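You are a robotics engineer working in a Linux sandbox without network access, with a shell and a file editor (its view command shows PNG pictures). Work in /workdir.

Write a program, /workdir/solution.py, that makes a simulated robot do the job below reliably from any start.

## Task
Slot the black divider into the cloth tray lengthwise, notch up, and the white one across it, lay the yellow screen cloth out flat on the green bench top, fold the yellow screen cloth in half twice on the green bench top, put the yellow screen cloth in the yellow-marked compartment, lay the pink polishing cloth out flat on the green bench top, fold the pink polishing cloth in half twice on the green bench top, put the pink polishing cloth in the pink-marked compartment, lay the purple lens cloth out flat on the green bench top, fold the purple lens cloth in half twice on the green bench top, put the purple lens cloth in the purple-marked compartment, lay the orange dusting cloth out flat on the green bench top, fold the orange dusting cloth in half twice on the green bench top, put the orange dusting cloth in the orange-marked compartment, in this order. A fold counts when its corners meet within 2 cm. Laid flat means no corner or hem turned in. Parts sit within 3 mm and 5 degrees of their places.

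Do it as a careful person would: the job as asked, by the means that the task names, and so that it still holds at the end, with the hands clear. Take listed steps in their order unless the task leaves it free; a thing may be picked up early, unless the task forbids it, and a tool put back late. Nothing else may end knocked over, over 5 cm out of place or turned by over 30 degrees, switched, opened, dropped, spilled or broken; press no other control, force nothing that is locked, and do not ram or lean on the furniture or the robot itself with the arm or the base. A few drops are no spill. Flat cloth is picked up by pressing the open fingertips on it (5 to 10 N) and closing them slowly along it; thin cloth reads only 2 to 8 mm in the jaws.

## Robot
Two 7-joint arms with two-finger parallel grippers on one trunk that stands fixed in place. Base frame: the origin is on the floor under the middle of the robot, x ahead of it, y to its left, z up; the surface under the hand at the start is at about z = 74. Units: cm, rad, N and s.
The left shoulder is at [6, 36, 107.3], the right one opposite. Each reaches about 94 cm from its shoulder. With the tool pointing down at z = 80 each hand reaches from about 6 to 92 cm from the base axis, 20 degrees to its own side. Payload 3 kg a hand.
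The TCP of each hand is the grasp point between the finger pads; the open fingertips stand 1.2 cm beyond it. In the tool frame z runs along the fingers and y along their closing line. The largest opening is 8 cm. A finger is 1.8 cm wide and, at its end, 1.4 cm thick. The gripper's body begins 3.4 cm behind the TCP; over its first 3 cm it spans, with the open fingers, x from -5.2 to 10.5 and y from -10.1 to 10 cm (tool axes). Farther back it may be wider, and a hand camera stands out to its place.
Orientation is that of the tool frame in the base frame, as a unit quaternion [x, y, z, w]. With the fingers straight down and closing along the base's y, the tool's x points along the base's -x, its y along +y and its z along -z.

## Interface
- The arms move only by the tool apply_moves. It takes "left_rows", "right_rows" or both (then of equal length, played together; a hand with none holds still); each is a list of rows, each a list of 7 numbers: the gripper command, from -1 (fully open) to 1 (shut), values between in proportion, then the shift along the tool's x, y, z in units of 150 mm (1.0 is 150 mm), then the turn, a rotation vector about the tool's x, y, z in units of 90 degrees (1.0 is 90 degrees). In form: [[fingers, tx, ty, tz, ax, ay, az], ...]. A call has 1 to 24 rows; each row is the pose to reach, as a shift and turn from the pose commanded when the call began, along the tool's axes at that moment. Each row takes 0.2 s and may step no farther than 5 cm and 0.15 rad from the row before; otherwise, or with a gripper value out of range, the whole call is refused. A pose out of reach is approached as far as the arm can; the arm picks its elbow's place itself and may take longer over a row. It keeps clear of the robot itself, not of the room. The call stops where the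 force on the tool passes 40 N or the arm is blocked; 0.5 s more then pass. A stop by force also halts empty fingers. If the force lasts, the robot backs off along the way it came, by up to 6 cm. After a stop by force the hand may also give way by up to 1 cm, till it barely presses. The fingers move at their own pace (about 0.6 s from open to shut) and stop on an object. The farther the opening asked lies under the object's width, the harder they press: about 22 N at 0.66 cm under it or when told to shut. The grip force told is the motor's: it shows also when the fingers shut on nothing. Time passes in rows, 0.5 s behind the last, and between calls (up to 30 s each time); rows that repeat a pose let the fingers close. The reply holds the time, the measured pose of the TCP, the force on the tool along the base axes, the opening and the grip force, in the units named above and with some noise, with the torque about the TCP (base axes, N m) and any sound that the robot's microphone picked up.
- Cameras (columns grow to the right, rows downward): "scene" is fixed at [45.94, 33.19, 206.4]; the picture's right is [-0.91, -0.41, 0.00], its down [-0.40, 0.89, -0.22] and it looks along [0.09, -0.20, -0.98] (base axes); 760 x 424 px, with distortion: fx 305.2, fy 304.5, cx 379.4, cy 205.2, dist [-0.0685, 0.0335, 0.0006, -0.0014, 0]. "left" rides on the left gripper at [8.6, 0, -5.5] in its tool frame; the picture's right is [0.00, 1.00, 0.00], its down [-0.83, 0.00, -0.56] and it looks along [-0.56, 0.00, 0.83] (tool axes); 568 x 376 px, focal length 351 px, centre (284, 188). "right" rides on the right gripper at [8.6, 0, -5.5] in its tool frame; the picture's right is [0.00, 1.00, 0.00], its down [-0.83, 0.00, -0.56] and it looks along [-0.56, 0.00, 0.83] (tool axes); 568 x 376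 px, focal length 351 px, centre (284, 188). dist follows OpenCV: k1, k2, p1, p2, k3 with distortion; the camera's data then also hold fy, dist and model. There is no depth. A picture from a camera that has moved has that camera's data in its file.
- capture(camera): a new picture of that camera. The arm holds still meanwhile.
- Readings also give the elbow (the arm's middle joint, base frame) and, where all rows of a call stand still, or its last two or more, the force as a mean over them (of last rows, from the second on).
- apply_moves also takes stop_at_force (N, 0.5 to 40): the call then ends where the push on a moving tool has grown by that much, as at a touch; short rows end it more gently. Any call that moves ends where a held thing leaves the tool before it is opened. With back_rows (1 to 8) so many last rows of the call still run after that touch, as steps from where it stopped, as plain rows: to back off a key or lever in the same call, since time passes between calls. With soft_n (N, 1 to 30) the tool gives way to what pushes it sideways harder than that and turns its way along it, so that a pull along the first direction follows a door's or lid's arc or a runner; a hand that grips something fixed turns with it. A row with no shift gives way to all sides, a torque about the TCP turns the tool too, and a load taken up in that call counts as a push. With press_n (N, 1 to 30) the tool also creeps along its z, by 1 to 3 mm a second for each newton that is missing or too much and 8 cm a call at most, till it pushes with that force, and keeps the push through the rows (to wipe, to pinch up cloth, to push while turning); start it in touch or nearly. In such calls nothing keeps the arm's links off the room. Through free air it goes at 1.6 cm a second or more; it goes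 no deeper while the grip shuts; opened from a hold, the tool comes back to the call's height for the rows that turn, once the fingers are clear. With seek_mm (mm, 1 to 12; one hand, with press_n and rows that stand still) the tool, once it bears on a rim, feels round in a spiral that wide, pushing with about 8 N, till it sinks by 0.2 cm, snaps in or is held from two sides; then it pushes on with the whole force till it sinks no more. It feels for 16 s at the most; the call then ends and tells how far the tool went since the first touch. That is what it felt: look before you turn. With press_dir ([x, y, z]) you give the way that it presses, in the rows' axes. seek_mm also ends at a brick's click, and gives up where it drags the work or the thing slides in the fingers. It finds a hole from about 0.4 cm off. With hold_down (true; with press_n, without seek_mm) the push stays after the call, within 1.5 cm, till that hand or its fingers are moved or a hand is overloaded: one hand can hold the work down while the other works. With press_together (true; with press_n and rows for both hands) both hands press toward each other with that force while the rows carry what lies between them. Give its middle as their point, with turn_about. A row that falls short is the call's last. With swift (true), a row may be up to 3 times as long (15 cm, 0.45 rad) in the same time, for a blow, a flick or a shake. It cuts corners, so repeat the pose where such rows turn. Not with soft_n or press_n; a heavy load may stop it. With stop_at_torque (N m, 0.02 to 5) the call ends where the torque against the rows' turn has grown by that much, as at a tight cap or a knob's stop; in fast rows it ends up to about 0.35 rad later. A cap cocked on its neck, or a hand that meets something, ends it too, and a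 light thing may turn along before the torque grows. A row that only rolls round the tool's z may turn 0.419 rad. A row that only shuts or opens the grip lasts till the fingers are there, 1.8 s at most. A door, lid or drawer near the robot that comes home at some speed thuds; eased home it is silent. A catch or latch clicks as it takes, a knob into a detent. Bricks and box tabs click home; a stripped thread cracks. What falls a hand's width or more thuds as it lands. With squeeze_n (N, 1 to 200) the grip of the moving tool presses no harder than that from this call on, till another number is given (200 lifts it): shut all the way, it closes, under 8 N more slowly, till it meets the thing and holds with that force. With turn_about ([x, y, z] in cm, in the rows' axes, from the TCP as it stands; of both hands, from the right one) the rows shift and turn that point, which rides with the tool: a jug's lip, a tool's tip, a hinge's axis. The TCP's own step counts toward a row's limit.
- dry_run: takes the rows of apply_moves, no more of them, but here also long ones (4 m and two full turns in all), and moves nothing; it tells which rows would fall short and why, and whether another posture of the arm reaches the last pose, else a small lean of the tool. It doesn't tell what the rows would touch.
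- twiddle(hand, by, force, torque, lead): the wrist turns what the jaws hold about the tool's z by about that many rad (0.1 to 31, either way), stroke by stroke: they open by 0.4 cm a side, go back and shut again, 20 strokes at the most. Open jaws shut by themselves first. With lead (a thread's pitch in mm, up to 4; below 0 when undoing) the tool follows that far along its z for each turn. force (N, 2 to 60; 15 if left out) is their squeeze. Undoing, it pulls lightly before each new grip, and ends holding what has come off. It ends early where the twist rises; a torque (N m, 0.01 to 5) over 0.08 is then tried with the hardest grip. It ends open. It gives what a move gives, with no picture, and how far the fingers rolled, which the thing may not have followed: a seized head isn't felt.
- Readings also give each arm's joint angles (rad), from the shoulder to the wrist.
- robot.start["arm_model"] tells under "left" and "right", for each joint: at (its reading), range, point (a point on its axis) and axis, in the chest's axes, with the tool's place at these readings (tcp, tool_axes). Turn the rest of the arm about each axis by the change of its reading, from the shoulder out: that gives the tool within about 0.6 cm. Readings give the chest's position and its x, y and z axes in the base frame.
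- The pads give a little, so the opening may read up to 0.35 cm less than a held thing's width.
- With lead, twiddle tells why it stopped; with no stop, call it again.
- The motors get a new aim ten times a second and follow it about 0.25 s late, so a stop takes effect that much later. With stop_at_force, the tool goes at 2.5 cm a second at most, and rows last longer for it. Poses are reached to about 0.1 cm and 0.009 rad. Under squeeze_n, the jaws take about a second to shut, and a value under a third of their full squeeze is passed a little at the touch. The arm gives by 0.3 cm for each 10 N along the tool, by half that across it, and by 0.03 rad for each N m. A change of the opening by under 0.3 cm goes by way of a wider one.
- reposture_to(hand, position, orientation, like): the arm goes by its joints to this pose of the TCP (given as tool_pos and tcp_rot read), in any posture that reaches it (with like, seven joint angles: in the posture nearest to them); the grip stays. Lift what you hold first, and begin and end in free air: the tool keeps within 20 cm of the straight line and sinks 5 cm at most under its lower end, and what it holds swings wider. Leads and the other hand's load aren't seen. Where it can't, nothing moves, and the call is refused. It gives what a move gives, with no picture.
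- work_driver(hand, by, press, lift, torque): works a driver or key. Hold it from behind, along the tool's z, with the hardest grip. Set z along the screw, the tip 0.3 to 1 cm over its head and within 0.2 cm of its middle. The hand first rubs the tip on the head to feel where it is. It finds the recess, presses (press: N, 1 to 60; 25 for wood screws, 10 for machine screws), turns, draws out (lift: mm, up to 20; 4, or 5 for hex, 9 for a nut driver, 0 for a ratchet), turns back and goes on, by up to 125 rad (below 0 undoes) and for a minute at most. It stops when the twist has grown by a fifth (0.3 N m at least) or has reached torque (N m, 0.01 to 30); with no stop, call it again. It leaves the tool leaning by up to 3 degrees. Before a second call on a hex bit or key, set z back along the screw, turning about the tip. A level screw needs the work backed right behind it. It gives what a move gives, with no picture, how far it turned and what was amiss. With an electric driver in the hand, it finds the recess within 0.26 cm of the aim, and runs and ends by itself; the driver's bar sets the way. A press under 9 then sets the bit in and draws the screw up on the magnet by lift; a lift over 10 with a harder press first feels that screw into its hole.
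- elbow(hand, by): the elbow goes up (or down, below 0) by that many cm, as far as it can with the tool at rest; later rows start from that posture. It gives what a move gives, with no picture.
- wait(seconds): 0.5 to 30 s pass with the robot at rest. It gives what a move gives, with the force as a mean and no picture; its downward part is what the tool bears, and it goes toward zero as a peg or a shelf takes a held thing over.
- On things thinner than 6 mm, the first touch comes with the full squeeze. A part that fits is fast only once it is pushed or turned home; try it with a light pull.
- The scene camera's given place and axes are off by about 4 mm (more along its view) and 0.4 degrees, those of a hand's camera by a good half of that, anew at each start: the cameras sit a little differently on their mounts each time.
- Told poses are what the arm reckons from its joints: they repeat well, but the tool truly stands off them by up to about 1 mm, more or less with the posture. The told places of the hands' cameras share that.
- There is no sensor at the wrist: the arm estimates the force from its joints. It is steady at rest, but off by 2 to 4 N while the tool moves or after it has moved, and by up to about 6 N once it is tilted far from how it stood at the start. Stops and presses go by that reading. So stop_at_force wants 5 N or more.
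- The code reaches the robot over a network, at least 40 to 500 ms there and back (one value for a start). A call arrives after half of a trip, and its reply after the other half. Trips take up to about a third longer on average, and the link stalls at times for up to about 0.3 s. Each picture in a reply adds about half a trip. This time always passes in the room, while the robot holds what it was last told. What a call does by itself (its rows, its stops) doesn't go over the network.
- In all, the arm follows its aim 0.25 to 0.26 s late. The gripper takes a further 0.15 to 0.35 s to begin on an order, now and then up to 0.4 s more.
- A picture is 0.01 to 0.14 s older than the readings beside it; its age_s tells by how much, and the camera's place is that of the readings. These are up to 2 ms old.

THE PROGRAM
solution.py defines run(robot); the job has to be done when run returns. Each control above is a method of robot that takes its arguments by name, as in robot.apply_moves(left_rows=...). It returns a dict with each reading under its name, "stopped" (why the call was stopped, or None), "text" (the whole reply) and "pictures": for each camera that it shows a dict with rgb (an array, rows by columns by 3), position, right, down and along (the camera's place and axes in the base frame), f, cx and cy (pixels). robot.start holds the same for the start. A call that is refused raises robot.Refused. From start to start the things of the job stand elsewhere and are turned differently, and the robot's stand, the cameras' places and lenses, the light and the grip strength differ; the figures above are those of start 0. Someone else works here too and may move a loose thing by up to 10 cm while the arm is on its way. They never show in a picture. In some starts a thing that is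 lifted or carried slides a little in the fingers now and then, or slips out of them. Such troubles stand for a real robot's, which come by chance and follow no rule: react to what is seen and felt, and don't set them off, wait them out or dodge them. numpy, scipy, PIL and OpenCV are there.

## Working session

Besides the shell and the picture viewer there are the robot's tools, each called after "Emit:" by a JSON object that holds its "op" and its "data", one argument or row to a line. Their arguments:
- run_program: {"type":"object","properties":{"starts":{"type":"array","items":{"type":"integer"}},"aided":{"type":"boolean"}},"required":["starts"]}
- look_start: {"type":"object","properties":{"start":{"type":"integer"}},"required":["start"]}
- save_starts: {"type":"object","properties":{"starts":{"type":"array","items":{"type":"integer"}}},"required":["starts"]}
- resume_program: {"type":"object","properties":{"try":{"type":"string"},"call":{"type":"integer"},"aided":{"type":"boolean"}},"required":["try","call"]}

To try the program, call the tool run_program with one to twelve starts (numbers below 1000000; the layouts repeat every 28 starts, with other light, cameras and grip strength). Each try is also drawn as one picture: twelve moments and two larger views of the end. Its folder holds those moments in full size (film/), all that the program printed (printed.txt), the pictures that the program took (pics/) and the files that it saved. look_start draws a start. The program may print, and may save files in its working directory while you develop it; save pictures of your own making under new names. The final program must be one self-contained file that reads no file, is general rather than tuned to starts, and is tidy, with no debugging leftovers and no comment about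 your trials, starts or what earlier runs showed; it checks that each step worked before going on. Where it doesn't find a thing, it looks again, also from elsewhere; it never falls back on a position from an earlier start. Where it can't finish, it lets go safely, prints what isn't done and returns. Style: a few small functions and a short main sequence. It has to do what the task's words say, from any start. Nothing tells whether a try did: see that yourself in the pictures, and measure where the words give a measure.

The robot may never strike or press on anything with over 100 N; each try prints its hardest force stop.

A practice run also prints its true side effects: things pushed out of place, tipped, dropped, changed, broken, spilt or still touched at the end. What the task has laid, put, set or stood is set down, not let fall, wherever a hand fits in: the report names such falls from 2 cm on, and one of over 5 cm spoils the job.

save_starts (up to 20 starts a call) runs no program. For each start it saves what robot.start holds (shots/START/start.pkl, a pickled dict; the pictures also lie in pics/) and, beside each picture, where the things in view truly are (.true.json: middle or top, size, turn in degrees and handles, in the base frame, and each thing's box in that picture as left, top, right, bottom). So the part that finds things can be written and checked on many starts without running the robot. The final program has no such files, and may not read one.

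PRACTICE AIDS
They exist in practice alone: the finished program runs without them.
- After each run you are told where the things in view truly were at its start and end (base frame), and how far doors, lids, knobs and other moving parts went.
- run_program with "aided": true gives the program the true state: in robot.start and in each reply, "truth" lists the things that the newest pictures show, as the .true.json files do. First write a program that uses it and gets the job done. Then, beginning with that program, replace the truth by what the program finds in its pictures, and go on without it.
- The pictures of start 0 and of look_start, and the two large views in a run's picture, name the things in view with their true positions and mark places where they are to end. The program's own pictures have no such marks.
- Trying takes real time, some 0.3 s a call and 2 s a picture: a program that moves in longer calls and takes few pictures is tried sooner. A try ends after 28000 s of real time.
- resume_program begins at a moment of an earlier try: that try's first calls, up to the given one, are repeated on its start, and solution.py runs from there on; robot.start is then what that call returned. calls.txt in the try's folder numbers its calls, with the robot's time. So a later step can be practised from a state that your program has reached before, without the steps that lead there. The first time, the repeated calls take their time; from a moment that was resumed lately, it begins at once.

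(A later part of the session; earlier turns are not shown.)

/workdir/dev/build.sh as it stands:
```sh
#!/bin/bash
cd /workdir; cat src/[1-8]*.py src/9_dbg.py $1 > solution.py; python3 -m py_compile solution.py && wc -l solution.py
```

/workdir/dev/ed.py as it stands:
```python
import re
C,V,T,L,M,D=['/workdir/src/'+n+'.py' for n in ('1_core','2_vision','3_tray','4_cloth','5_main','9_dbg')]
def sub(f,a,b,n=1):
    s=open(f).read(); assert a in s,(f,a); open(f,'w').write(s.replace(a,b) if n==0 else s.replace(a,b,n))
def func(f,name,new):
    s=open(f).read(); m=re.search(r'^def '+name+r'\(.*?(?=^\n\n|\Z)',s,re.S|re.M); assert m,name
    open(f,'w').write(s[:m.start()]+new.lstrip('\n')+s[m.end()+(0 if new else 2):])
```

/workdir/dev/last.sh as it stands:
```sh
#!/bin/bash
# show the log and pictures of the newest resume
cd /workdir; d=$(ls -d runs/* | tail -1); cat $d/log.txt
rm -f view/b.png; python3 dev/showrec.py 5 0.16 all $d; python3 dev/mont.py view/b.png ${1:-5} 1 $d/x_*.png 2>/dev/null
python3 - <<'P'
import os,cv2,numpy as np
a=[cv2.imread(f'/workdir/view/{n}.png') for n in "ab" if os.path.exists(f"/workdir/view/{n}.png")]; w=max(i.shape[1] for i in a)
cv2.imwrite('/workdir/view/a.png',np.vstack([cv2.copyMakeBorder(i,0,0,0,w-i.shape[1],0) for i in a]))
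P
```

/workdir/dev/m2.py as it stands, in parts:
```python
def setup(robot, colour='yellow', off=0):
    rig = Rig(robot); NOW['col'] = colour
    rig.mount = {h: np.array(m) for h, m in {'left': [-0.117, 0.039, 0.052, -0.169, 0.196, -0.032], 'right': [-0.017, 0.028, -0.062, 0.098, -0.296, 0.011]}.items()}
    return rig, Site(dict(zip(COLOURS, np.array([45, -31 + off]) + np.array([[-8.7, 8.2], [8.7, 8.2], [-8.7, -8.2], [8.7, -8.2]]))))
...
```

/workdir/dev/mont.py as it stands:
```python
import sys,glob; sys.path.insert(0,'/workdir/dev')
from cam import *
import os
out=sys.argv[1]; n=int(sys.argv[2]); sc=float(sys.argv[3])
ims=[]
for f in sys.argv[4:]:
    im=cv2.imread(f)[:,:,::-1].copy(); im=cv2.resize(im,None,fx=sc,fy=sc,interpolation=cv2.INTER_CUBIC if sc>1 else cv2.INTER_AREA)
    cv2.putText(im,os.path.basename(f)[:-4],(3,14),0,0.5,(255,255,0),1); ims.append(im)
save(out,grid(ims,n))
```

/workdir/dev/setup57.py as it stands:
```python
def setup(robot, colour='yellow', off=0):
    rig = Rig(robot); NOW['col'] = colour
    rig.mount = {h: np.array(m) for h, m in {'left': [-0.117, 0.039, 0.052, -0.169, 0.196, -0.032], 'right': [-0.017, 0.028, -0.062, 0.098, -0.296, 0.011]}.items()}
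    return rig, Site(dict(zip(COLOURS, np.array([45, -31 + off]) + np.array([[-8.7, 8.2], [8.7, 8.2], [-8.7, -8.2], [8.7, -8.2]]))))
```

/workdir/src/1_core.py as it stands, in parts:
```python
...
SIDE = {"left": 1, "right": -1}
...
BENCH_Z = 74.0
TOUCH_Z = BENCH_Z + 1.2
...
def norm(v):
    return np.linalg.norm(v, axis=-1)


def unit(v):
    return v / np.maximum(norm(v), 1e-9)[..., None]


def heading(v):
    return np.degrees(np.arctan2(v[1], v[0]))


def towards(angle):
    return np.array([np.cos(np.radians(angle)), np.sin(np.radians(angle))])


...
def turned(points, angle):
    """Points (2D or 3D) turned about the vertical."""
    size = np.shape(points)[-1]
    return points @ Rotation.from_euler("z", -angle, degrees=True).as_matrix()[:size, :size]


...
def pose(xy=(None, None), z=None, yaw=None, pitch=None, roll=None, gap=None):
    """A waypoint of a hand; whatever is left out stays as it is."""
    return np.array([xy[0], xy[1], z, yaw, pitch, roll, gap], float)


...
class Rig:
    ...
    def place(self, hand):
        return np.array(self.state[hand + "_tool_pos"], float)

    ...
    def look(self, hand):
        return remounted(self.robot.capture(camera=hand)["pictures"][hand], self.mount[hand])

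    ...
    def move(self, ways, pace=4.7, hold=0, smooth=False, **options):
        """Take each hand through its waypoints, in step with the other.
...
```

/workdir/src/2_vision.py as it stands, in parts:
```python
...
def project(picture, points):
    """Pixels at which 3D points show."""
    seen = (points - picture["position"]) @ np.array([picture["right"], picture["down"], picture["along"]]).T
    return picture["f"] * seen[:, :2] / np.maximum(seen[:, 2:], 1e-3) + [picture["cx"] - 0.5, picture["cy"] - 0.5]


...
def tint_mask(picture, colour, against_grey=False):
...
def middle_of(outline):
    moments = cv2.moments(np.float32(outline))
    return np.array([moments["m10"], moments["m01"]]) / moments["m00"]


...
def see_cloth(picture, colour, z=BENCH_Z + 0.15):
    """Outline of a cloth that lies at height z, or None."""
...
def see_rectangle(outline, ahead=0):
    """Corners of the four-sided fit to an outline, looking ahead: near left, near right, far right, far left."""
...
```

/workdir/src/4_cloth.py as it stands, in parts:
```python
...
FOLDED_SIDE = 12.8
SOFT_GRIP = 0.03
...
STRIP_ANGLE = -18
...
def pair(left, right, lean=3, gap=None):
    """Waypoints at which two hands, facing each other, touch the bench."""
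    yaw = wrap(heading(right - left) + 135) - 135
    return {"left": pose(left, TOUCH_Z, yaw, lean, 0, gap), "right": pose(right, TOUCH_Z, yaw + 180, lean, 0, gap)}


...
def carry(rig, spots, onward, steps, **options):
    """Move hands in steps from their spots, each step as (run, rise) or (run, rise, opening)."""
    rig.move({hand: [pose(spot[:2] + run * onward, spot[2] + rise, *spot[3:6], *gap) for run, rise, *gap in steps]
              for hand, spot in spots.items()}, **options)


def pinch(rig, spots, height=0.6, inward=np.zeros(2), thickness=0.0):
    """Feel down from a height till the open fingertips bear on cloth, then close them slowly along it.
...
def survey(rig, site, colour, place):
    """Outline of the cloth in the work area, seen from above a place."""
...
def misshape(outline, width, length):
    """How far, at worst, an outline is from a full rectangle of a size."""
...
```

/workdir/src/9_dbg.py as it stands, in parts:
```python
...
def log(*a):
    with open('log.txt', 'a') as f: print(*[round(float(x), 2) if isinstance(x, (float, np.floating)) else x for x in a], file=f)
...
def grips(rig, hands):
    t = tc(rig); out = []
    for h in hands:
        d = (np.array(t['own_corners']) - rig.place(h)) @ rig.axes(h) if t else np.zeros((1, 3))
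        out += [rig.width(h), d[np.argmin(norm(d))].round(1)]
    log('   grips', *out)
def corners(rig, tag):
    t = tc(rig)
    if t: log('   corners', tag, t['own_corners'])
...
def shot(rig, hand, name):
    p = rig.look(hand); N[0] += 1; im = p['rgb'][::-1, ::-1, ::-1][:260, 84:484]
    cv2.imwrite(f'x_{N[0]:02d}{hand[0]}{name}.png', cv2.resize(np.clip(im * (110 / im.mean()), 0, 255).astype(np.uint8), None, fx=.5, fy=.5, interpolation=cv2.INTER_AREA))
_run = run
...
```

```bash
cd /workdir
cat > dev/f2.py <<'E'
def fold2(rig, site, colour, outline, bite, h, short=0.0, roll=6):
    nl, nr, fr, fl = see_rectangle(outline, STRIP_ANGLE)
    over = (nl + nr - fl - fr) / 2
    inward, across = unit(over), unit(fl - fr)
    crease, hems = fl - 2.2 * across + bite * inward, fr + 2 * across + bite * inward
    gap = bite + 0.8
    pinch(rig, pair(crease - gap / 2 * inward, hems - gap / 2 * inward, 18, gap), 1.0, inward, thickness=0.5)
    spots = pair(crease, hems, 18)
    log('z', [rig.place(h)[2] for h in SIDE])
    for s in spots.values(): s[2] += 0.2
    carry(rig, spots, inward, [(1, 2.5)], pace=1.5)
    grips(rig, SIDE); shot(rig, 'right', 'up')
    run = norm(over) - 2 * bite - short
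    carry(rig, spots, inward, [(0.3 * run, 4.5), (0.55 * run, 4.8), (0.8 * run, 3.5), (run - 0.3, 1.8), (run, h)], pace=2)
    grips(rig, SIDE); shot(rig, 'right', 'land'); corners(rig, 'land')
    spots = {k: v + [*(run * inward), 0, 0, 0, 0, 0] for k, v in spots.items()}
    carry(rig, spots, inward, [(0, h, .5), (0.2, h, 1), (.5, h, 1.5), (.75, h, 2), (1, h, 2.5), (1.25, h, 3), (1.5, h, 3.5), (1.75, h, 4), (2, h)])
    shot(rig, 'right', 'o'); corners(rig, 'open')
    for d in (4, 6, 8, 10):
        carry(rig, spots, inward, [(d, h)], pace=1); shot(rig, 'right', 's'); corners(rig, 's')
    carry(rig, spots, inward, [(10, 6)])
    outline = survey(rig, site, colour, middle_of(outline) + over / 4)
    corners(rig, "f2"); misshape(outline, FOLDED_SIDE, FOLDED_SIDE)
    return outline
E
cat dev/setup57.py dev/f2.py > dev/m2.py; cat >> dev/m2.py <<'E'
def run(robot):
    rig, site = setup(robot)
    try:
        fold2(rig, site, 'yellow', see_cloth(rig.look('left'), 'yellow'), 6.3, 0.65, 1.0)
    except Exception: log(traceback.format_exc())
E
bash dev/build.sh dev/m2.py; cat dev/showrec.py
```

```text
1115 solution.py
import sys,glob; sys.path.insert(0,'/workdir/dev')
from cam import *
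n=int(sys.argv[1]); res=float(sys.argv[2]); tags=sys.argv[3].split(','); ims=[]
for d in sys.argv[4:]:
    for e in records(d+'/rec.pkl'):
        if tags!=['all'] and e['tag'] not in tags: continue
        W=e['W']; S=19
        im=top(e['pic'],W[0]-S,W[0]+S,W[1]-S,W[1]+S,res)
        im=np.clip(im*1.3,0,255).astype(np.uint8)
        if e['truth']:
            for c in e['truth']['own_corners']: cv2.circle(im,(int((W[1]+S-c[1])/res),int((W[0]+S-c[0])/res)),2,(255,255,255),1)
        cv2.putText(im,f"{d.split('start')[-1]} {e['tag']} {e['t']:.0f}s {e['truth']['lies_open'] if e['truth'] else ''}",(2,12),0,0.42,(255,255,255),1); ims.append(im)
save('/workdir/view/a.png',grid(ims,n))
```

Emit:
{"op": "resume_program", "data": {
  "try": "034_start57",
  "call": 234,
  "aided": true
}}

```text
start 57: the program ran to its end; ended at 657 s after 23 calls; force stops 0; side effects: none; picture: runs/038_start57/film.png
truly, at the start (base frame, cm): black divider middle [68.5, -10.6, 76.5], turned -100.0 degrees; white divider middle [73.6, -11.5, 76.5], turned -100.0 degrees; yellow screen cloth middle [35.2, 27.4, 75.7], its own corners [[38.9, 26.5, 74.1], [34.3, 35.1, 74.1], [31.3, 21.8, 74.6], [36.6, 16.1, 74.2]], 22% lying open; green bench top top [63.0, 2.5, 74.0], turned 90.0 degrees; yellow-marked compartment top [36.3, -22.8, 74.4], turned -90.0 degrees; pink polishing cloth middle [37.8, 51.6, 75.8], its own corners [[39.9, 44.9, 74.1], [32.3, 53.0, 74.1], [33.4, 63.5, 74.1], [42.4, 48.2, 74.2]], 38% lying open; pink-marked compartment top [53.7, -22.8, 74.4], turned -90.0 degrees; purple lens cloth middle [60.5, 53.3, 75.7], its own corners [[62.2, 56.0, 74.1], [56.0, 61.4, 74.3], [48.4, 55.0, 74.1], [61.6, 44.3, 74.1]], 38% lying open; purple-marked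 compartment top [36.3, -39.2, 74.4], turned -90.0 degrees; orange dusting cloth middle [62.9, 28.5, 75.9], its own corners [[59.0, 22.3, 74.1], [55.3, 27.8, 74.1], [54.7, 37.2, 74.4], [73.9, 32.8, 74.1]], 37% lying open; orange-marked compartment top [53.7, -39.2, 74.4], turned -90.0 degrees; cloth tray middle [45.0, -31.0, 76.0], turned -90.0 degrees; divider stand middle [71.0, -11.0, 75.0], turned -100.0 degrees; black test plug middle [68.4, -67.7, 74.5], turned -90.0 degrees
truly, at the end (base frame, cm): black divider middle [45.0, -31.0, 76.1], turned -180.0 degrees; white divider middle [44.9, -31.0, 76.1], turned -90.0 degrees; yellow screen cloth middle [39.3, 9.5, 74.6], its own corners [[34.5, 5.0, 74.1], [34.2, 5.7, 74.1], [30.0, 6.6, 75.5], [32.4, 6.1, 76.0]], 28% lying open; green bench top top [63.0, 2.5, 74.0], turned 90.0 degrees; yellow-marked compartment top [36.3, -22.8, 74.4], turned -90.0 degrees; pink polishing cloth middle [37.8, 51.6, 75.8], its own corners [[39.9, 44.9, 74.1], [32.3, 53.0, 74.1], [33.4, 63.5, 74.1], [42.4, 48.2, 74.2]], 38% lying open; pink-marked compartment top [53.7, -22.8, 74.4], turned -90.0 degrees; purple lens cloth middle [60.5, 53.3, 75.7], its own corners [[62.2, 56.0, 74.1], [56.0, 61.4, 74.3], [48.4, 55.0, 74.1], [61.6, 44.3, 74.1]], 38% lying open; orange dusting cloth middle [81.2, 35.7, 76.2], its own corners [[77.4, 36.0, 74.1], [73.1, 35.7, 74.1], [80.4, 36.5, 74.1], [87.1, 32.7, 74.1]], 21% lying open; orange-marked compartment top [53.7, -39.2, 74.4], turned -90.0 degrees; cloth tray middle [45.0, -31.0, 76.0], turned -90.0 degrees; divider stand middle [71.0, -11.0, 75.0], turned -101.0 degrees
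```

```bash
cd /workdir && bash dev/last.sh 4
```

```text
   pinch 630.1 0.17 [75.71, 75.72] [(1.2, 0.41), (-0.1, 0.37)]
z [75.79, 75.7]
   grips 0.41 [-8.9  0.1  3.1] 0.37 [ 1.7 -0.  -0.4]
   grips 0.41 [-8.8  0.   2.9] 0.37 [ 1.7 -0.1 -0.4]
   corners land [[34.5, 5.0, 74.3], [35.6, 5.7, 75.4], [41.8, 3.0, 75.9], [41.7, 2.9, 74.8]]
   corners open [[34.5, 5.0, 74.3], [35.2, 5.6, 75.0], [41.8, 2.8, 75.7], [41.9, 3.1, 74.8]]
   corners s [[34.4, 5.0, 74.2], [35.0, 5.4, 74.3], [38.2, 3.6, 76.2], [39.9, 3.7, 75.3]]
   corners s [[34.5, 5.0, 74.2], [34.7, 5.5, 74.3], [36.1, 4.4, 76.0], [38.0, 4.4, 75.4]]
   corners s [[34.5, 5.0, 74.1], [34.5, 5.7, 74.4], [34.0, 5.0, 75.7], [35.9, 5.0, 75.4]]
   corners s [[34.4, 5.0, 74.1], [34.1, 5.8, 74.1], [32.0, 5.9, 75.8], [33.7, 5.7, 75.3]]
   elbow 651.7 4.6 left [-1.606, 0.129, 2.433] [0.435, -0.103, 0.347] 0.06 None
 survey yellow  t 656.3 area 159 (0.28, 77.0) [0.8 2.5 2.6 3.  4.5 5. ]
   corners f2 [[34.5, 5.0, 74.1], [34.2, 5.7, 74.1], [30.0, 6.6, 75.5], [32.4, 6.1, 76.0]]
  shape [11.34 14.31 13.63 11.54] blunt 0.73 ragged 0.77
```

View /workdir/view/a.png

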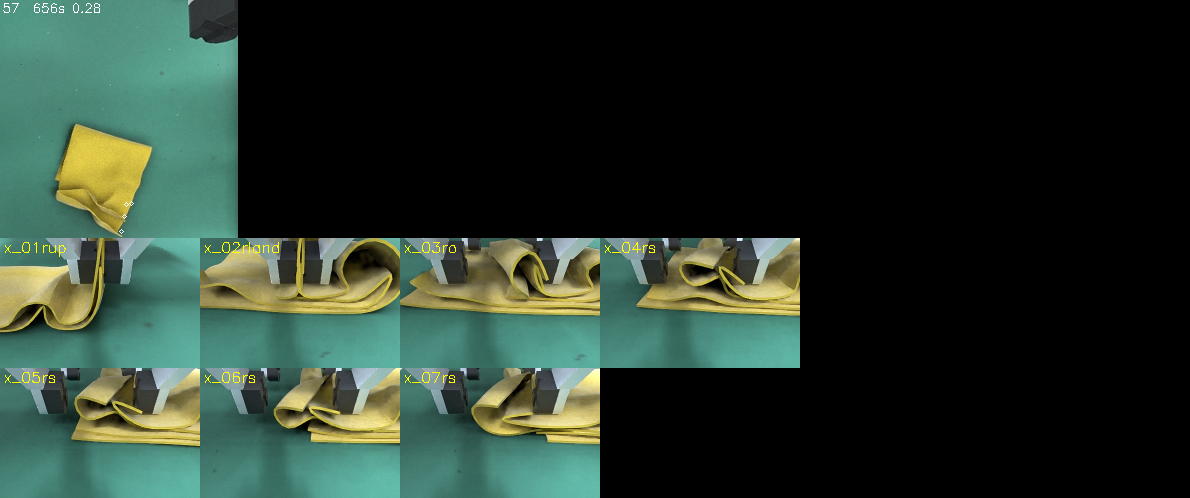

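```bash
cd /workdir && ls runs/038_start57/pics | tail -20; python3 - <<'E'
import cv2,glob,numpy as np
f=sorted(glob.glob('runs/038_start57/pics/*right.png'))[-7:]
ims=[cv2.resize(cv2.imread(x)[::-1,::-1][:220,130:440],None,fx=1.3,fy=1.3) for x in f[:3]]
cv2.imwrite('view/a.png',np.clip(np.hstack(ims)*1.4,0,255).astype(np.uint8))
E
```

```text
285_left.json
285_left.png
291_right.json
291_right.png
293_right.json
293_right.png
295_right.json
295_right.png
297_right.json
297_right.png
299_right.json
299_right.png
301_right.json
301_right.png
304_right.json
304_right.png
308_left.json
308_left.png
```

View /workdir/view/a.png

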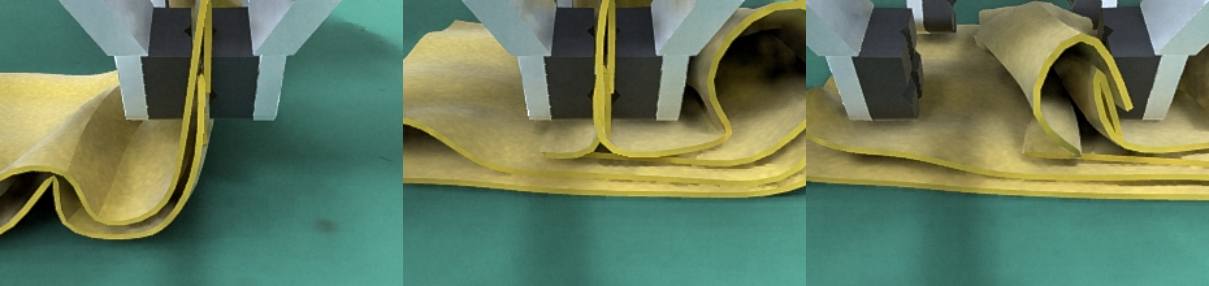

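```bash
cd /workdir; for r in 018 023; do d=$(ls -d runs/${r}_*); ls $d; cat $d/log.txt | cut -c1-200 | tail -22; done; python3 dev/mont.py view/a.png 4 0.5 $(ls runs/023_*/pics/*.png | tail -8)
```

```text
calls.txt
film
film.png
log.txt
pics
printed.txt
rec.pkl
solution.py
trace.txt
x_01pre.png
x_02pre.png
x_03pinch.png
x_04pinch.png
x_05up.png
x_06up.png
x_07hang.png
 survey yellow  t 279.1 area 622 (0.99, 75.6) [23.8 24.3 24.7 24.9 33.7 35.3]
   corners survey [[37.6, -1.6, 74.1], [61.6, 2.2, 74.4], [59.8, 25.9, 74.1], [35.3, 23.2, 74.6]]
pinched 9.6s [(array([75.47,  0.14,  0.26]), [-0.8, -0.2, 1.8]), (array([75.36, -0.21,  0.19]), [-1.2, 1.9, 3.6])]
   grips 0.26 [  1.4 -10.2   3.3] 0.19 [2.7 9.8 3.8]
   corners hang [[32.4, 7.2, 77.8], [34.4, 9.6, 74.7], [48.7, 28.9, 76.3], [45.0, 28.3, 76.4]]
   grips 0.26 [  3.  -10.4   1.8] 0.19 [ 2.6 10.4  2.1]
   corners laid [[36.9, 4.8, 74.1], [37.2, 7.2, 75.1], [52.2, 26.6, 74.2], [50.8, 25.5, 74.9]]
 survey yellow  t 305.9 area 320 (0.53, 75.7) [ 1.9  2.5 22.8 24.5 24.9 26.6]
   corners survey [[36.8, 4.9, 74.1], [37.2, 7.2, 75.1], [52.2, 26.6, 74.2], [50.8, 25.5, 74.9]]
-6.31 6.12
pinched 9.3s [(array([75.51,  0.05,  0.38]), [-11.2, 3.1, 19.3]), (array([75.54, -0.18,  0.24]), [1.0, 1.9, 4.3])]
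   corners pinch [[38.8, 4.9, 74.1], [38.3, 7.8, 75.1], [50.5, 25.4, 74.2], [49.5, 24.0, 74.9]]
   grips 0.38 [1.6 8.4 3. ] 0.22 [-8.5  9.8  4.9]
   corners hang [[37.1, 14.4, 75.2], [37.5, 17.6, 76.7], [39.3, 19.2, 75.9], [40.9, 18.3, 78.3]]
   grips 0.43 [ 1.3 -7.8  2. ] 0.22 [-10.3   7.8   5.1]
   corners laid [[41.9, 15.4, 74.7], [43.7, 17.4, 75.3], [43.3, 19.2, 74.1], [46.2, 19.0, 74.1]]
 survey yellow  t 336.2 area 173 (0.28, 76.3) [2.  2.9 2.9 3.2 3.9 5.8]
   corners survey [[41.5, 15.7, 74.7], [43.7, 17.5, 75.3], [43.3, 19.1, 74.1], [46.2, 19.0, 74.1]]
  shape [13.29 13.09 12.63 13.71] blunt 1.04 ragged 1.03
calls.txt
film
film.png
log.txt
pics
printed.txt
rec.pkl
solution.py
trace.txt
x_01pre.png
x_02drag.png
x_03drag.png
x_04pinch.png
x_05pinch.png
x_06up.png
x_07up.png
x_08hang.png
 survey yellow  t 499.5 area 323 (0.52, 75.4) [ 0.6  0.8 24.9 25.1 25.2 25.4]
   corners survey [[36.9, 5.3, 74.7], [37.4, 5.2, 74.4], [51.4, 26.1, 74.2], [51.1, 26.0, 74.9]]
-6.44 6.18
[('10', 75.56, 0.6)]
   corners drag [[37.4, 5.2, 74.7], [37.5, 5.2, 74.5], [51.4, 26.1, 74.2], [51.1, 25.7, 74.9]]
[('11', 75.61, 1.5)]
closed [(75.58, 3.0, 0.24), (75.53, 1.2, 0.55)]
   corners pinch [[38.1, 6.7, 74.3], [37.8, 5.2, 74.7], [51.7, 25.8, 74.2], [50.0, 24.3, 74.8]]
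   grips 0.24 [ 1.  10.1  3. ] 0.53 [ -9.4 -10.2   5.9]
   corners hang [[37.3, 13.2, 76.1], [44.5, 7.3, 74.2], [49.9, 8.3, 74.1], [40.9, 13.7, 76.4]]
   grips 0.24 [-7.3 -5.2  4.1] 0.22 [-1.6  5.3  2.6]
   corners laid [[42.2, 15.2, 74.3], [44.7, 6.6, 74.8], [50.1, 8.4, 74.1], [42.8, 13.0, 74.1]]
 survey yellow  t 534.6 area 180 (0.29, 78.9) [ 2.7  5.8  6.8  8.6  9.5 10.8]
   corners survey [[42.0, 15.6, 74.2], [44.7, 6.5, 74.7], [50.1, 8.4, 74.1], [42.8, 13.0, 74.1]]
  shape [17.74 10.89 13.61 13.14] blunt 1.10 ragged 0.81
```

View /workdir/view/a.png

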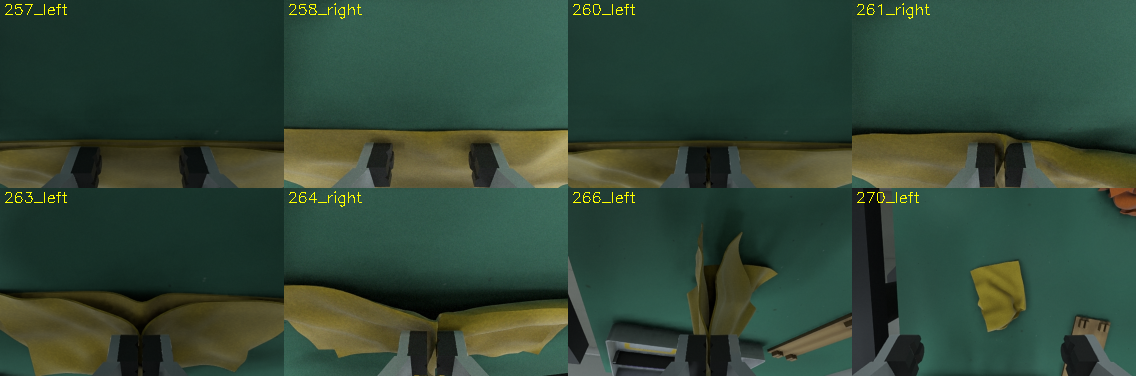

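```bash
cd /workdir && cat > dev/f2.py <<'E'
def feel(rig, hand):
    rig.move({hand: [pose(z=TOUCH_Z - 0.4)]}, pace=0.08, stop_at_force=5)
    return rig.place(hand)[2]
def fold2(rig, site, colour, outline, drag=1.6, inset=2.8, lean=15, gap=7.7, hem=1.1):
    nl, nr, fr, fl = see_rectangle(outline, STRIP_ANGLE)
    crease, hems = (nl + fl) / 2, (nr + fr) / 2
    across = unit(crease - hems)
    spots = pair(crease - inset * across, hems + hem * across, lean, gap)
    rig.move({hand: [spot + [*(-back * towards(spot[3])), rise + 1.2, 0, 0, 0, 0] for back, rise in ((4, 12), (0, 4), (0, 1), (0, 0))] for hand, spot in spots.items()})
    corners(rig, 'pre')
    zl = feel(rig, 'left')
    rig.move({'left': [pose(z=zl - .15), pose(spots['left'][:2] + drag * across)]}, pace=0.25)
    log('drag', zl, rig.state['left_force']); corners(rig, 'drag'); shot(rig, 'left', 'drag'); shot(rig, 'right', 'drag')
    zr = feel(rig, 'right')
    gaps = np.linspace(gap, SOFT_GRIP, int(gap / 0.36) + 2)
    rig.move({h: [pose(z=z - .15, gap=g) for g in gaps] for h, z in (('left', zl), ('right', zr))}, hold=1)
    log('pinch', zr, rig.state['left_force'], rig.state['right_force']); grips(rig, SIDE); corners(rig, 'pinch'); shot(rig, 'left', 'p'); shot(rig, 'right', 'p')
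    spots['left'][:2] += drag * across
    onward = turned(across, -90)
    carry(rig, spots, onward, [(0, 4)], pace=1.5)
    grips(rig, SIDE); shot(rig, 'left', 'up'); shot(rig, 'right', 'up')
    carry(rig, spots, onward, [(0, 14), (-8, 14)], pace=2, hold=3)
    corners(rig, 'hang'); shot(rig, 'right', 'hang')
    carry(rig, spots, onward, [(r + 7, z) for r, z in [(-15, 11), (-13, 8.5), (-9, 6.8), (-5.5, 4.5), (-2, 2.4), (0, 1.4)]], pace=2)
    corners(rig, 'laid'); shot(rig, 'right', 'laid')
    carry(rig, spots, onward, [(7, 1.4, 2), (7, 1.4, 4), (7, 1.4), (7, 1.4), (8.5, 3), (10, 6)])
    outline = survey(rig, site, colour, middle_of(outline))
    corners(rig, "f2"); misshape(outline, FOLDED_SIDE, FOLDED_SIDE)
    return outline
E
cat dev/setup57.py dev/f2.py > dev/m2.py; cat >> dev/m2.py <<'E'
def run(robot):
    rig, site = setup(robot)
    try:
        fold2(rig, site, 'yellow', see_cloth(rig.look('left'), 'yellow'))
    except Exception: log(traceback.format_exc())
E
bash dev/build.sh dev/m2.py
```

```text
1120 solution.py
```

Emit:
{"op": "resume_program", "data": {
  "try": "034_start57",
  "call": 234,
  "aided": true
}}

```text
start 57: the program ran to its end; ended at 661 s after 20 calls; force stops 0; side effects: none; picture: runs/039_start57/film.png
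truly, at the start (base frame, cm): black divider middle [68.5, -10.6, 76.5], turned -100.0 degrees; white divider middle [73.6, -11.5, 76.5], turned -100.0 degrees; yellow screen cloth middle [35.2, 27.4, 75.7], its own corners [[38.9, 26.5, 74.1], [34.3, 35.1, 74.1], [31.3, 21.8, 74.6], [36.6, 16.1, 74.2]], 22% lying open; green bench top top [63.0, 2.5, 74.0], turned 90.0 degrees; yellow-marked compartment top [36.3, -22.8, 74.4], turned -90.0 degrees; pink polishing cloth middle [37.8, 51.6, 75.8], its own corners [[39.9, 44.9, 74.1], [32.3, 53.0, 74.1], [33.4, 63.5, 74.1], [42.4, 48.2, 74.2]], 38% lying open; pink-marked compartment top [53.7, -22.8, 74.4], turned -90.0 degrees; purple lens cloth middle [60.5, 53.3, 75.7], its own corners [[62.2, 56.0, 74.1], [56.0, 61.4, 74.3], [48.4, 55.0, 74.1], [61.6, 44.3, 74.1]], 38% lying open; purple-marked compartment top [36.3, -39.2, 74.4], turned -90.0 degrees; orange dusting cloth middle [62.9, 28.5, 75.9], its own corners [[59.0, 22.3, 74.1], [55.3, 27.8, 74.1], [54.7, 37.2, 74.4], [73.9, 32.8, 74.1]], 37% lying open; orange-marked compartment top [53.7, -39.2, 74.4], turned -90.0 degrees; cloth tray middle [45.0, -31.0, 76.0], turned -90.0 degrees; divider stand middle [71.0, -11.0, 75.0], turned -100.0 degrees; black test plug middle [68.4, -67.7, 74.5], turned -90.0 degrees
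truly, at the end (base frame, cm): black divider middle [45.0, -31.0, 76.1], turned -180.0 degrees; white divider middle [44.9, -31.0, 76.1], turned -90.0 degrees; yellow screen cloth middle [51.8, 6.5, 75.0], its own corners [[44.4, 1.3, 74.2], [46.3, 2.2, 75.6], [46.5, 2.9, 74.1], [43.3, 5.8, 74.1]], 27% lying open; green bench top top [63.0, 2.5, 74.0], turned 90.0 degrees; yellow-marked compartment top [36.3, -22.8, 74.4], turned -90.0 degrees; pink polishing cloth middle [37.8, 51.6, 75.8], its own corners [[39.9, 44.9, 74.1], [32.3, 53.0, 74.1], [33.4, 63.5, 74.1], [42.4, 48.2, 74.2]], 38% lying open; pink-marked compartment top [53.7, -22.8, 74.4], turned -90.0 degrees; purple lens cloth middle [60.5, 53.3, 75.7], its own corners [[62.2, 56.0, 74.1], [56.0, 61.4, 74.3], [48.4, 55.0, 74.1], [61.6, 44.3, 74.1]], 38% lying open; orange dusting cloth middle [81.2, 35.7, 76.2], its own corners [[77.4, 36.0, 74.1], [73.1, 35.7, 74.1], [80.4, 36.5, 74.1], [87.1, 32.7, 74.1]], 21% lying open; orange-marked compartment top [53.7, -39.2, 74.4], turned -90.0 degrees; cloth tray middle [45.0, -31.0, 76.0], turned -90.0 degrees; divider stand middle [71.0, -11.0, 75.0], turned -101.0 degrees
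```

```bash
cd /workdir && bash dev/last.sh 4
```

```text
   corners pre [[34.3, 4.9, 74.3], [35.5, 5.3, 75.4], [59.1, -2.1, 75.1], [58.4, -2.1, 74.9]]
drag 75.65 [-1.0, -3.6, 4.1]
   corners drag [[34.7, 5.3, 74.3], [36.2, 6.0, 75.4], [58.6, -1.7, 75.2], [58.2, -1.9, 74.9]]
pinch 75.59 [-1.1, -2.2, 7.5] [0.0, 3.0, 4.5]
   grips 0.3 [-8.9 -7.7  2.7] 0.41 [-0.5  7.6  0.4]
   corners pinch [[37.7, 3.2, 74.4], [39.7, 4.7, 75.3], [55.1, -1.0, 74.5], [58.5, -0.4, 74.9]]
   grips 0.26 [-8.4 -6.8  6.4] 0.41 [0.7 6.8 4. ]
   corners hang [[37.5, 4.4, 78.3], [37.1, 5.7, 80.7], [42.1, 4.0, 79.3], [43.3, 5.6, 76.2]]
   corners laid [[44.5, 1.6, 74.1], [46.5, 2.3, 75.5], [46.5, 3.0, 74.1], [43.3, 5.8, 74.1]]
 survey yellow  t 660.5 area 159 (0.27, 77.3) [1.7 2.5 2.6 4.3 4.6 4.9]
   corners f2 [[44.4, 1.3, 74.2], [46.3, 2.2, 75.6], [46.5, 2.9, 74.1], [43.3, 5.8, 74.1]]
  shape [10.61 13.64 13.27 12.92] blunt 1.36 ragged 1.15
```

View /workdir/view/a.png

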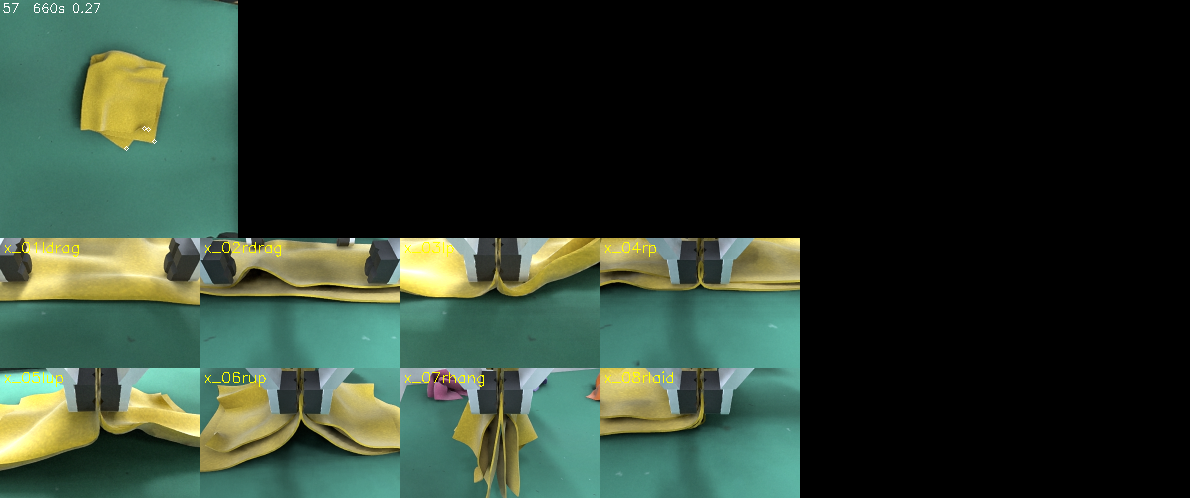

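```bash
cd /workdir; python3 - <<'E'
import cv2,glob,numpy as np
f=sorted(glob.glob('runs/039_start57/pics/*.png'))[-10:]
print(f)
def g(x,k=1): 
    im=cv2.imread(x)[::-1,::-1]; return cv2.resize(np.clip(im*(115/im.mean()),0,255).astype(np.uint8),None,fx=.8,fy=.8,interpolation=cv2.INTER_AREA)
cv2.imwrite('view/a.png',np.vstack([np.hstack([g(f[i]) for i in r]) for r in ((0,2,5),(7,8,9))]))
E
```

```text
['runs/039_start57/pics/285_left.png', 'runs/039_start57/pics/289_left.png', 'runs/039_start57/pics/290_right.png', 'runs/039_start57/pics/293_left.png', 'runs/039_start57/pics/295_right.png', 'runs/039_start57/pics/297_left.png', 'runs/039_start57/pics/298_right.png', 'runs/039_start57/pics/300_right.png', 'runs/039_start57/pics/302_right.png', 'runs/039_start57/pics/305_left.png']
```

View /workdir/view/a.png

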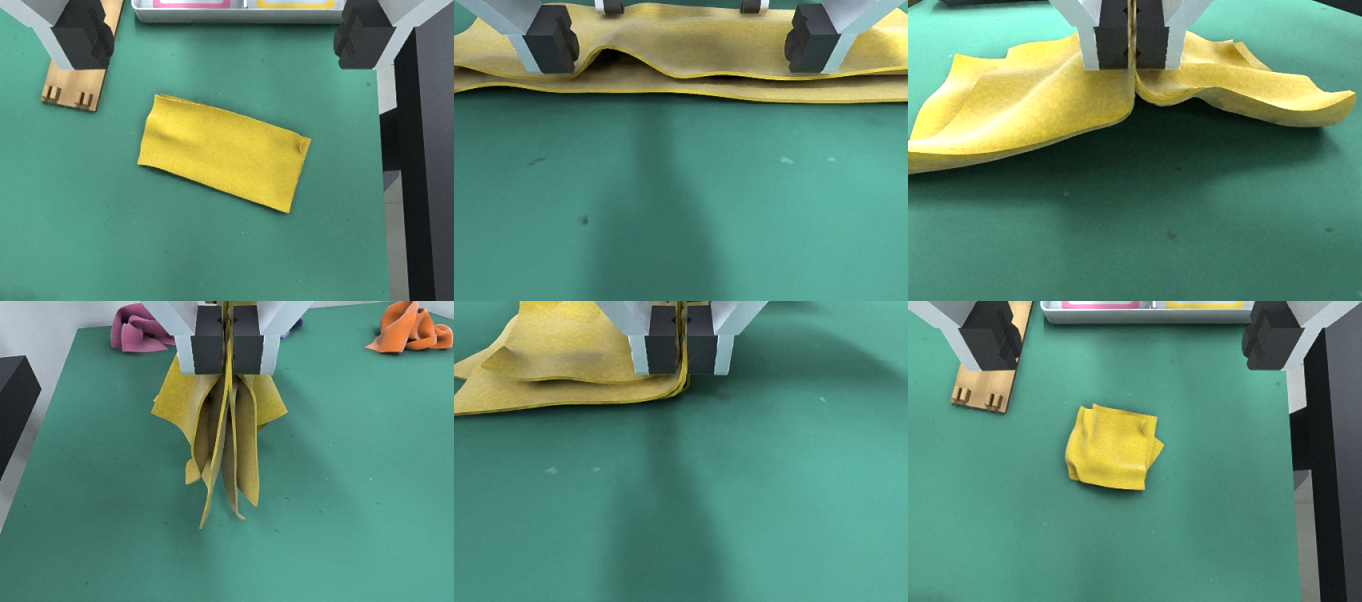

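```bash
cd /workdir && python3 - <<'E'
exec(open('dev/ed.py').read())
f='dev/f2.py'
sub(f,"drag=1.6, inset=2.8, lean=15, gap=7.7, hem=1.1","drag=2.4, inset=3.2, lean=16, gap=7.7, hem=0.65")
sub(f,"zl - .15), pose(spots","zl - .2), pose(spots")
sub(f,"    zr = feel(rig, 'right')\n","""    now = see_cloth(rig.look('right'), colour, BENCH_Z + .07)
    a, b = turned(now - hems, -heading(across)).T
    e = [a[np.abs(b - s * (gap / 2 + .7)) < .7].min() for s in (1, -1)]
    log('hem at', e)
    spots['right'][:2] += np.mean(e) * across; spots['right'][3] -= np.degrees((e[0] - e[1]) / (gap + 1.4))
    rig.move({'right': [pose(spots['right'], yaw=spots['right'][3])]})
    zr = feel(rig, 'right'); shot(rig, 'right', 'down')
""")
sub(f,"shot(rig, 'left', 'drag'); shot(rig, 'right', 'drag')","")
sub(f,"z - .15, gap","z - .18, gap")
E
cat dev/setup57.py dev/f2.py > dev/m2.py; cat >> dev/m2.py <<'E'
def run(robot):
    rig, site = setup(robot)
    try:
        fold2(rig, site, 'yellow', see_cloth(rig.look('left'), 'yellow'))
    except Exception: log(traceback.format_exc())
E
python3 - <<'E'
exec(open('/workdir/dev/ed.py').read())
sub(D,"[:260, 84:484]","[:280, 24:544]")
sub(D,"fx=.5, fy=.5","fx=.55, fy=.55")
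E
bash dev/build.sh dev/m2.py
```

```text
1126 solution.py
```

Emit:
{"op": "resume_program", "data": {
  "try": "034_start57",
  "call": 234,
  "aided": true
}}

```text
start 57: the program ran to its end; ended at 627 s after 5 calls; force stops 0; side effects: cl yellow is still touched; picture: runs/040_start57/film.png
truly, at the start (base frame, cm): black divider middle [68.5, -10.6, 76.5], turned -100.0 degrees; white divider middle [73.6, -11.5, 76.5], turned -100.0 degrees; yellow screen cloth middle [35.2, 27.4, 75.7], its own corners [[38.9, 26.5, 74.1], [34.3, 35.1, 74.1], [31.3, 21.8, 74.6], [36.6, 16.1, 74.2]], 22% lying open; green bench top top [63.0, 2.5, 74.0], turned 90.0 degrees; yellow-marked compartment top [36.3, -22.8, 74.4], turned -90.0 degrees; pink polishing cloth middle [37.8, 51.6, 75.8], its own corners [[39.9, 44.9, 74.1], [32.3, 53.0, 74.1], [33.4, 63.5, 74.1], [42.4, 48.2, 74.2]], 38% lying open; pink-marked compartment top [53.7, -22.8, 74.4], turned -90.0 degrees; purple lens cloth middle [60.5, 53.3, 75.7], its own corners [[62.2, 56.0, 74.1], [56.0, 61.4, 74.3], [48.4, 55.0, 74.1], [61.6, 44.3, 74.1]], 38% lying open; purple-marked compartment top [36.3, -39.2, 74.4], turned -90.0 degrees; orange dusting cloth middle [62.9, 28.5, 75.9], its own corners [[59.0, 22.3, 74.1], [55.3, 27.8, 74.1], [54.7, 37.2, 74.4], [73.9, 32.8, 74.1]], 37% lying open; orange-marked compartment top [53.7, -39.2, 74.4], turned -90.0 degrees; cloth tray middle [45.0, -31.0, 76.0], turned -90.0 degrees; divider stand middle [71.0, -11.0, 75.0], turned -100.0 degrees; black test plug middle [68.4, -67.7, 74.5], turned -90.0 degrees
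truly, at the end (base frame, cm): black divider middle [45.0, -31.0, 76.1], turned -180.0 degrees; white divider middle [44.9, -31.0, 76.1], turned -90.0 degrees; yellow screen cloth middle [48.6, 7.9, 74.3], its own corners [[34.8, 5.9, 74.3], [36.3, 6.7, 75.4], [58.6, -1.0, 75.3], [58.2, -1.3, 74.9]], 52% lying open; green bench top top [63.0, 2.5, 74.0], turned 90.0 degrees; yellow-marked compartment top [36.3, -22.8, 74.4], turned -90.0 degrees; pink polishing cloth middle [37.8, 51.6, 75.8], its own corners [[39.9, 44.9, 74.1], [32.3, 53.0, 74.1], [33.4, 63.5, 74.1], [42.4, 48.2, 74.2]], 38% lying open; pink-marked compartment top [53.7, -22.8, 74.4], turned -90.0 degrees; purple lens cloth middle [60.5, 53.3, 75.7], its own corners [[62.2, 56.0, 74.1], [56.0, 61.4, 74.3], [48.4, 55.0, 74.1], [61.6, 44.3, 74.1]], 38% lying open; purple-marked compartment top [36.3, -39.2, 74.4], turned -90.0 degrees; orange dusting cloth middle [81.2, 35.7, 76.2], its own corners [[77.4, 36.0, 74.1], [73.1, 35.7, 74.1], [80.4, 36.5, 74.1], [87.1, 32.7, 74.1]], 21% lying open; orange-marked compartment top [53.7, -39.2, 74.4], turned -90.0 degrees; divider stand middle [71.0, -11.0, 75.0], turned -101.0 degrees; cloth tray middle [45.0, -31.0, 76.0], turned -90.0 degrees
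```

```bash
cd /workdir && bash dev/last.sh 4
```

```text
   corners pre [[34.3, 4.9, 74.3], [35.5, 5.3, 75.4], [59.1, -2.1, 75.0], [58.4, -2.1, 74.9]]
drag 75.67 [-0.5, -4.3, 3.7]
   corners drag [[34.8, 5.9, 74.3], [36.3, 6.7, 75.4], [58.6, -1.0, 75.3], [58.2, -1.3, 74.9]]
Traceback (most recent call last):
  File "solution.py", line 1125, in run
    fold2(rig, site, 'yellow', see_cloth(rig.look('left'), 'yellow'))
    ~~~~~^^^^^^^^^^^^^^^^^^^^^^^^^^^^^^^^^^^^^^^^^^^^^^^^^^^^^^^^^^^^
  File "solution.py", line 1101, in fold2
    a, b = turned(now - hems, -heading(across)).T
                  ~~~~^~~~~~
TypeError: unsupported operand type(s) for -: 'NoneType' and 'float'

Traceback (most recent call last):
  File "/workdir/dev/showrec.py", line 13, in <module>
    save('/workdir/view/a.png',grid(ims,n))
                               ~~~~^^^^^^^
  File "/workdir/dev/cam.py", line 20, in grid
    h=max(i.shape[0] for i in ims); w=max(i.shape[1] for i in ims)
ValueError: max() iterable argument is empty
```

View /workdir/view/a.png

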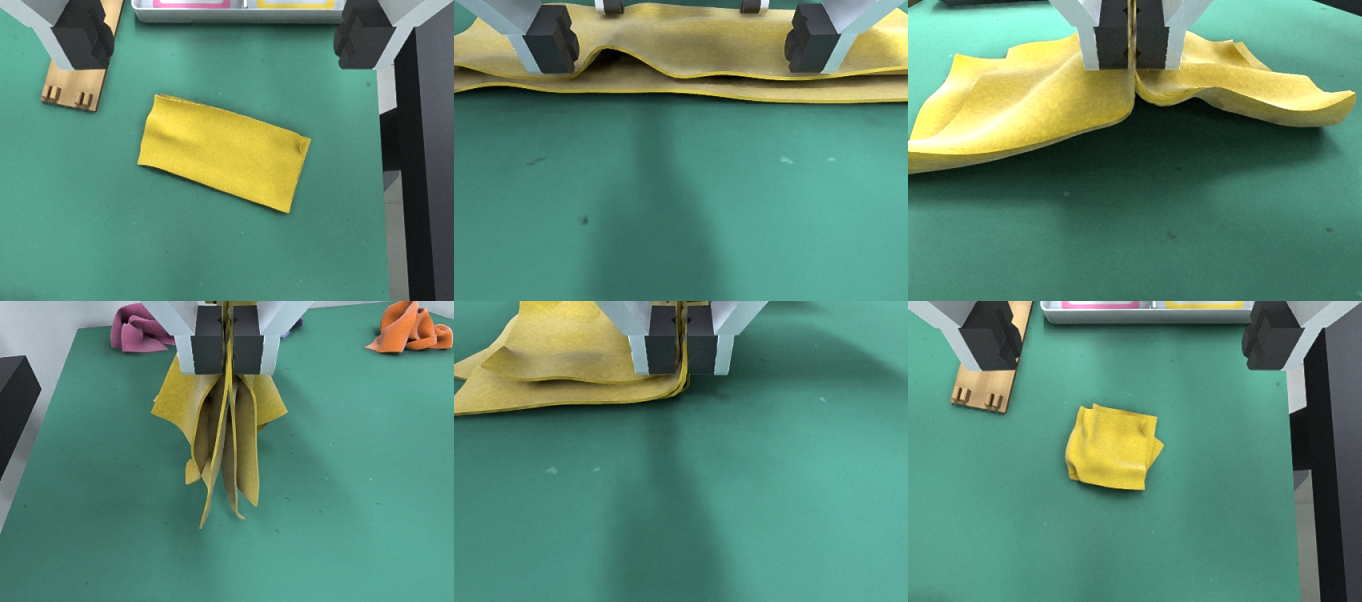

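```bash
cd /workdir && python3 - <<'E'
exec(open('dev/ed.py').read())
f='dev/f2.py'
sub(f,"drag=2.4, inset=3.2, lean=16, gap=7.7, hem=0.65","drag=1.6, inset=2.8, lean=18, gap=7.7, hem=0.45")
sub(f,"""    now = see_cloth(rig.look('right'), colour, BENCH_Z + .07)
    a, b = turned(now - hems, -heading(across)).T
    e = [a[np.abs(b - s * (gap / 2 + .7)) < .7].min() for s in (1, -1)]
""","""    picture = rig.look('right'); mask = tint_mask(picture, colour); run = np.arange(-2, 4, .02); e = []
    for s in (1, -1):
        places = hems + s * (gap / 2 + .7) * turned(across, 90) + run[:, None] * across
        seen = map_coordinates(mask, project(picture, np.column_stack([places, np.full(len(run), BENCH_Z + .03)])).T[::-1], order=0)
        e.append(run[seen.argmax()])
""")
sub(f,"    rig.move({hand: [spot + [*(-back * towards(spot[3])), rise + 1.2, 0, 0, 0, 0] for back, rise in ((4, 12), (0, 4), (0, 1), (0, 0))] for hand, spot in spots.items()})\n",
"    rig.move({hand: [spot + [*(-back * towards(spot[3])) + (hand == 'right') * across, rise + 1.2, 0, 0, 0, 0] for back, rise in ((4, 12), (0, 4), (0, 1), (0, 0))] for hand, spot in spots.items()})\n")
sub('dev/last.sh',"rm -f view/b.png;","rm -f view/[ab].png;")
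sub('dev/last.sh',"all $d;","all $d 2>/dev/null;")
E
cat > dev/r2.py <<'E'
def run(robot):
    rig, site = setup(robot)
    try:
        fold2(rig, site, 'yellow', see_cloth(rig.look('left'), 'yellow'))
    except Exception: log(traceback.format_exc())
E
cat dev/setup57.py dev/f2.py dev/r2.py > dev/m2.py; bash dev/build.sh dev/m2.py
```

```text
1128 solution.py
```

Emit:
{"op": "resume_program", "data": {
  "try": "034_start57",
  "call": 234,
  "aided": true
}}

```text
start 57: the program ran to its end; ended at 660 s after 21 calls; force stops 0; side effects: none; picture: runs/041_start57/film.png
truly, at the start (base frame, cm): black divider middle [68.5, -10.6, 76.5], turned -100.0 degrees; white divider middle [73.6, -11.5, 76.5], turned -100.0 degrees; yellow screen cloth middle [35.2, 27.4, 75.7], its own corners [[38.9, 26.5, 74.1], [34.3, 35.1, 74.1], [31.3, 21.8, 74.6], [36.6, 16.1, 74.2]], 22% lying open; green bench top top [63.0, 2.5, 74.0], turned 90.0 degrees; yellow-marked compartment top [36.3, -22.8, 74.4], turned -90.0 degrees; pink polishing cloth middle [37.8, 51.6, 75.8], its own corners [[39.9, 44.9, 74.1], [32.3, 53.0, 74.1], [33.4, 63.5, 74.1], [42.4, 48.2, 74.2]], 38% lying open; pink-marked compartment top [53.7, -22.8, 74.4], turned -90.0 degrees; purple lens cloth middle [60.5, 53.3, 75.7], its own corners [[62.2, 56.0, 74.1], [56.0, 61.4, 74.3], [48.4, 55.0, 74.1], [61.6, 44.3, 74.1]], 38% lying open; purple-marked compartment top [36.3, -39.2, 74.4], turned -90.0 degrees; orange dusting cloth middle [62.9, 28.5, 75.9], its own corners [[59.0, 22.3, 74.1], [55.3, 27.8, 74.1], [54.7, 37.2, 74.4], [73.9, 32.8, 74.1]], 37% lying open; orange-marked compartment top [53.7, -39.2, 74.4], turned -90.0 degrees; cloth tray middle [45.0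, -31.0, 76.0], turned -90.0 degrees; divider stand middle [71.0, -11.0, 75.0], turned -100.0 degrees; black test plug middle [68.4, -67.7, 74.5], turned -90.0 degrees
truly, at the end (base frame, cm): black divider middle [45.0, -31.0, 76.1], turned -180.0 degrees; white divider middle [44.9, -31.0, 76.1], turned -90.0 degrees; yellow screen cloth middle [51.0, 9.7, 75.0], its own corners [[44.8, 13.6, 74.1], [45.3, 3.1, 75.2], [45.2, 2.8, 74.1], [45.8, 11.2, 74.1]], 30% lying open; green bench top top [63.0, 2.5, 74.0], turned 90.0 degrees; yellow-marked compartment top [36.3, -22.8, 74.4], turned -90.0 degrees; pink polishing cloth middle [37.8, 51.6, 75.8], its own corners [[39.9, 44.9, 74.1], [32.3, 53.0, 74.1], [33.4, 63.5, 74.1], [42.4, 48.2, 74.2]], 38% lying open; pink-marked compartment top [53.7, -22.8, 74.4], turned -90.0 degrees; purple lens cloth middle [60.5, 53.3, 75.7], its own corners [[62.2, 56.0, 74.1], [56.0, 61.4, 74.3], [48.4, 55.0, 74.1], [61.6, 44.3, 74.1]], 38% lying open; orange dusting cloth middle [81.2, 35.7, 76.2], its own corners [[77.4, 36.0, 74.1], [73.1, 35.7, 74.1], [80.4, 36.5, 74.1], [87.1, 32.7, 74.1]], 21% lying open; orange-marked compartment top [53.7, -39.2, 74.4], turned -90.0 degrees; cloth tray middle [45.0, -31.0, 76.0], turned -90.0 degrees; divider stand middle [71.0, -11.0, 75.0], turned -101.0 degrees
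```

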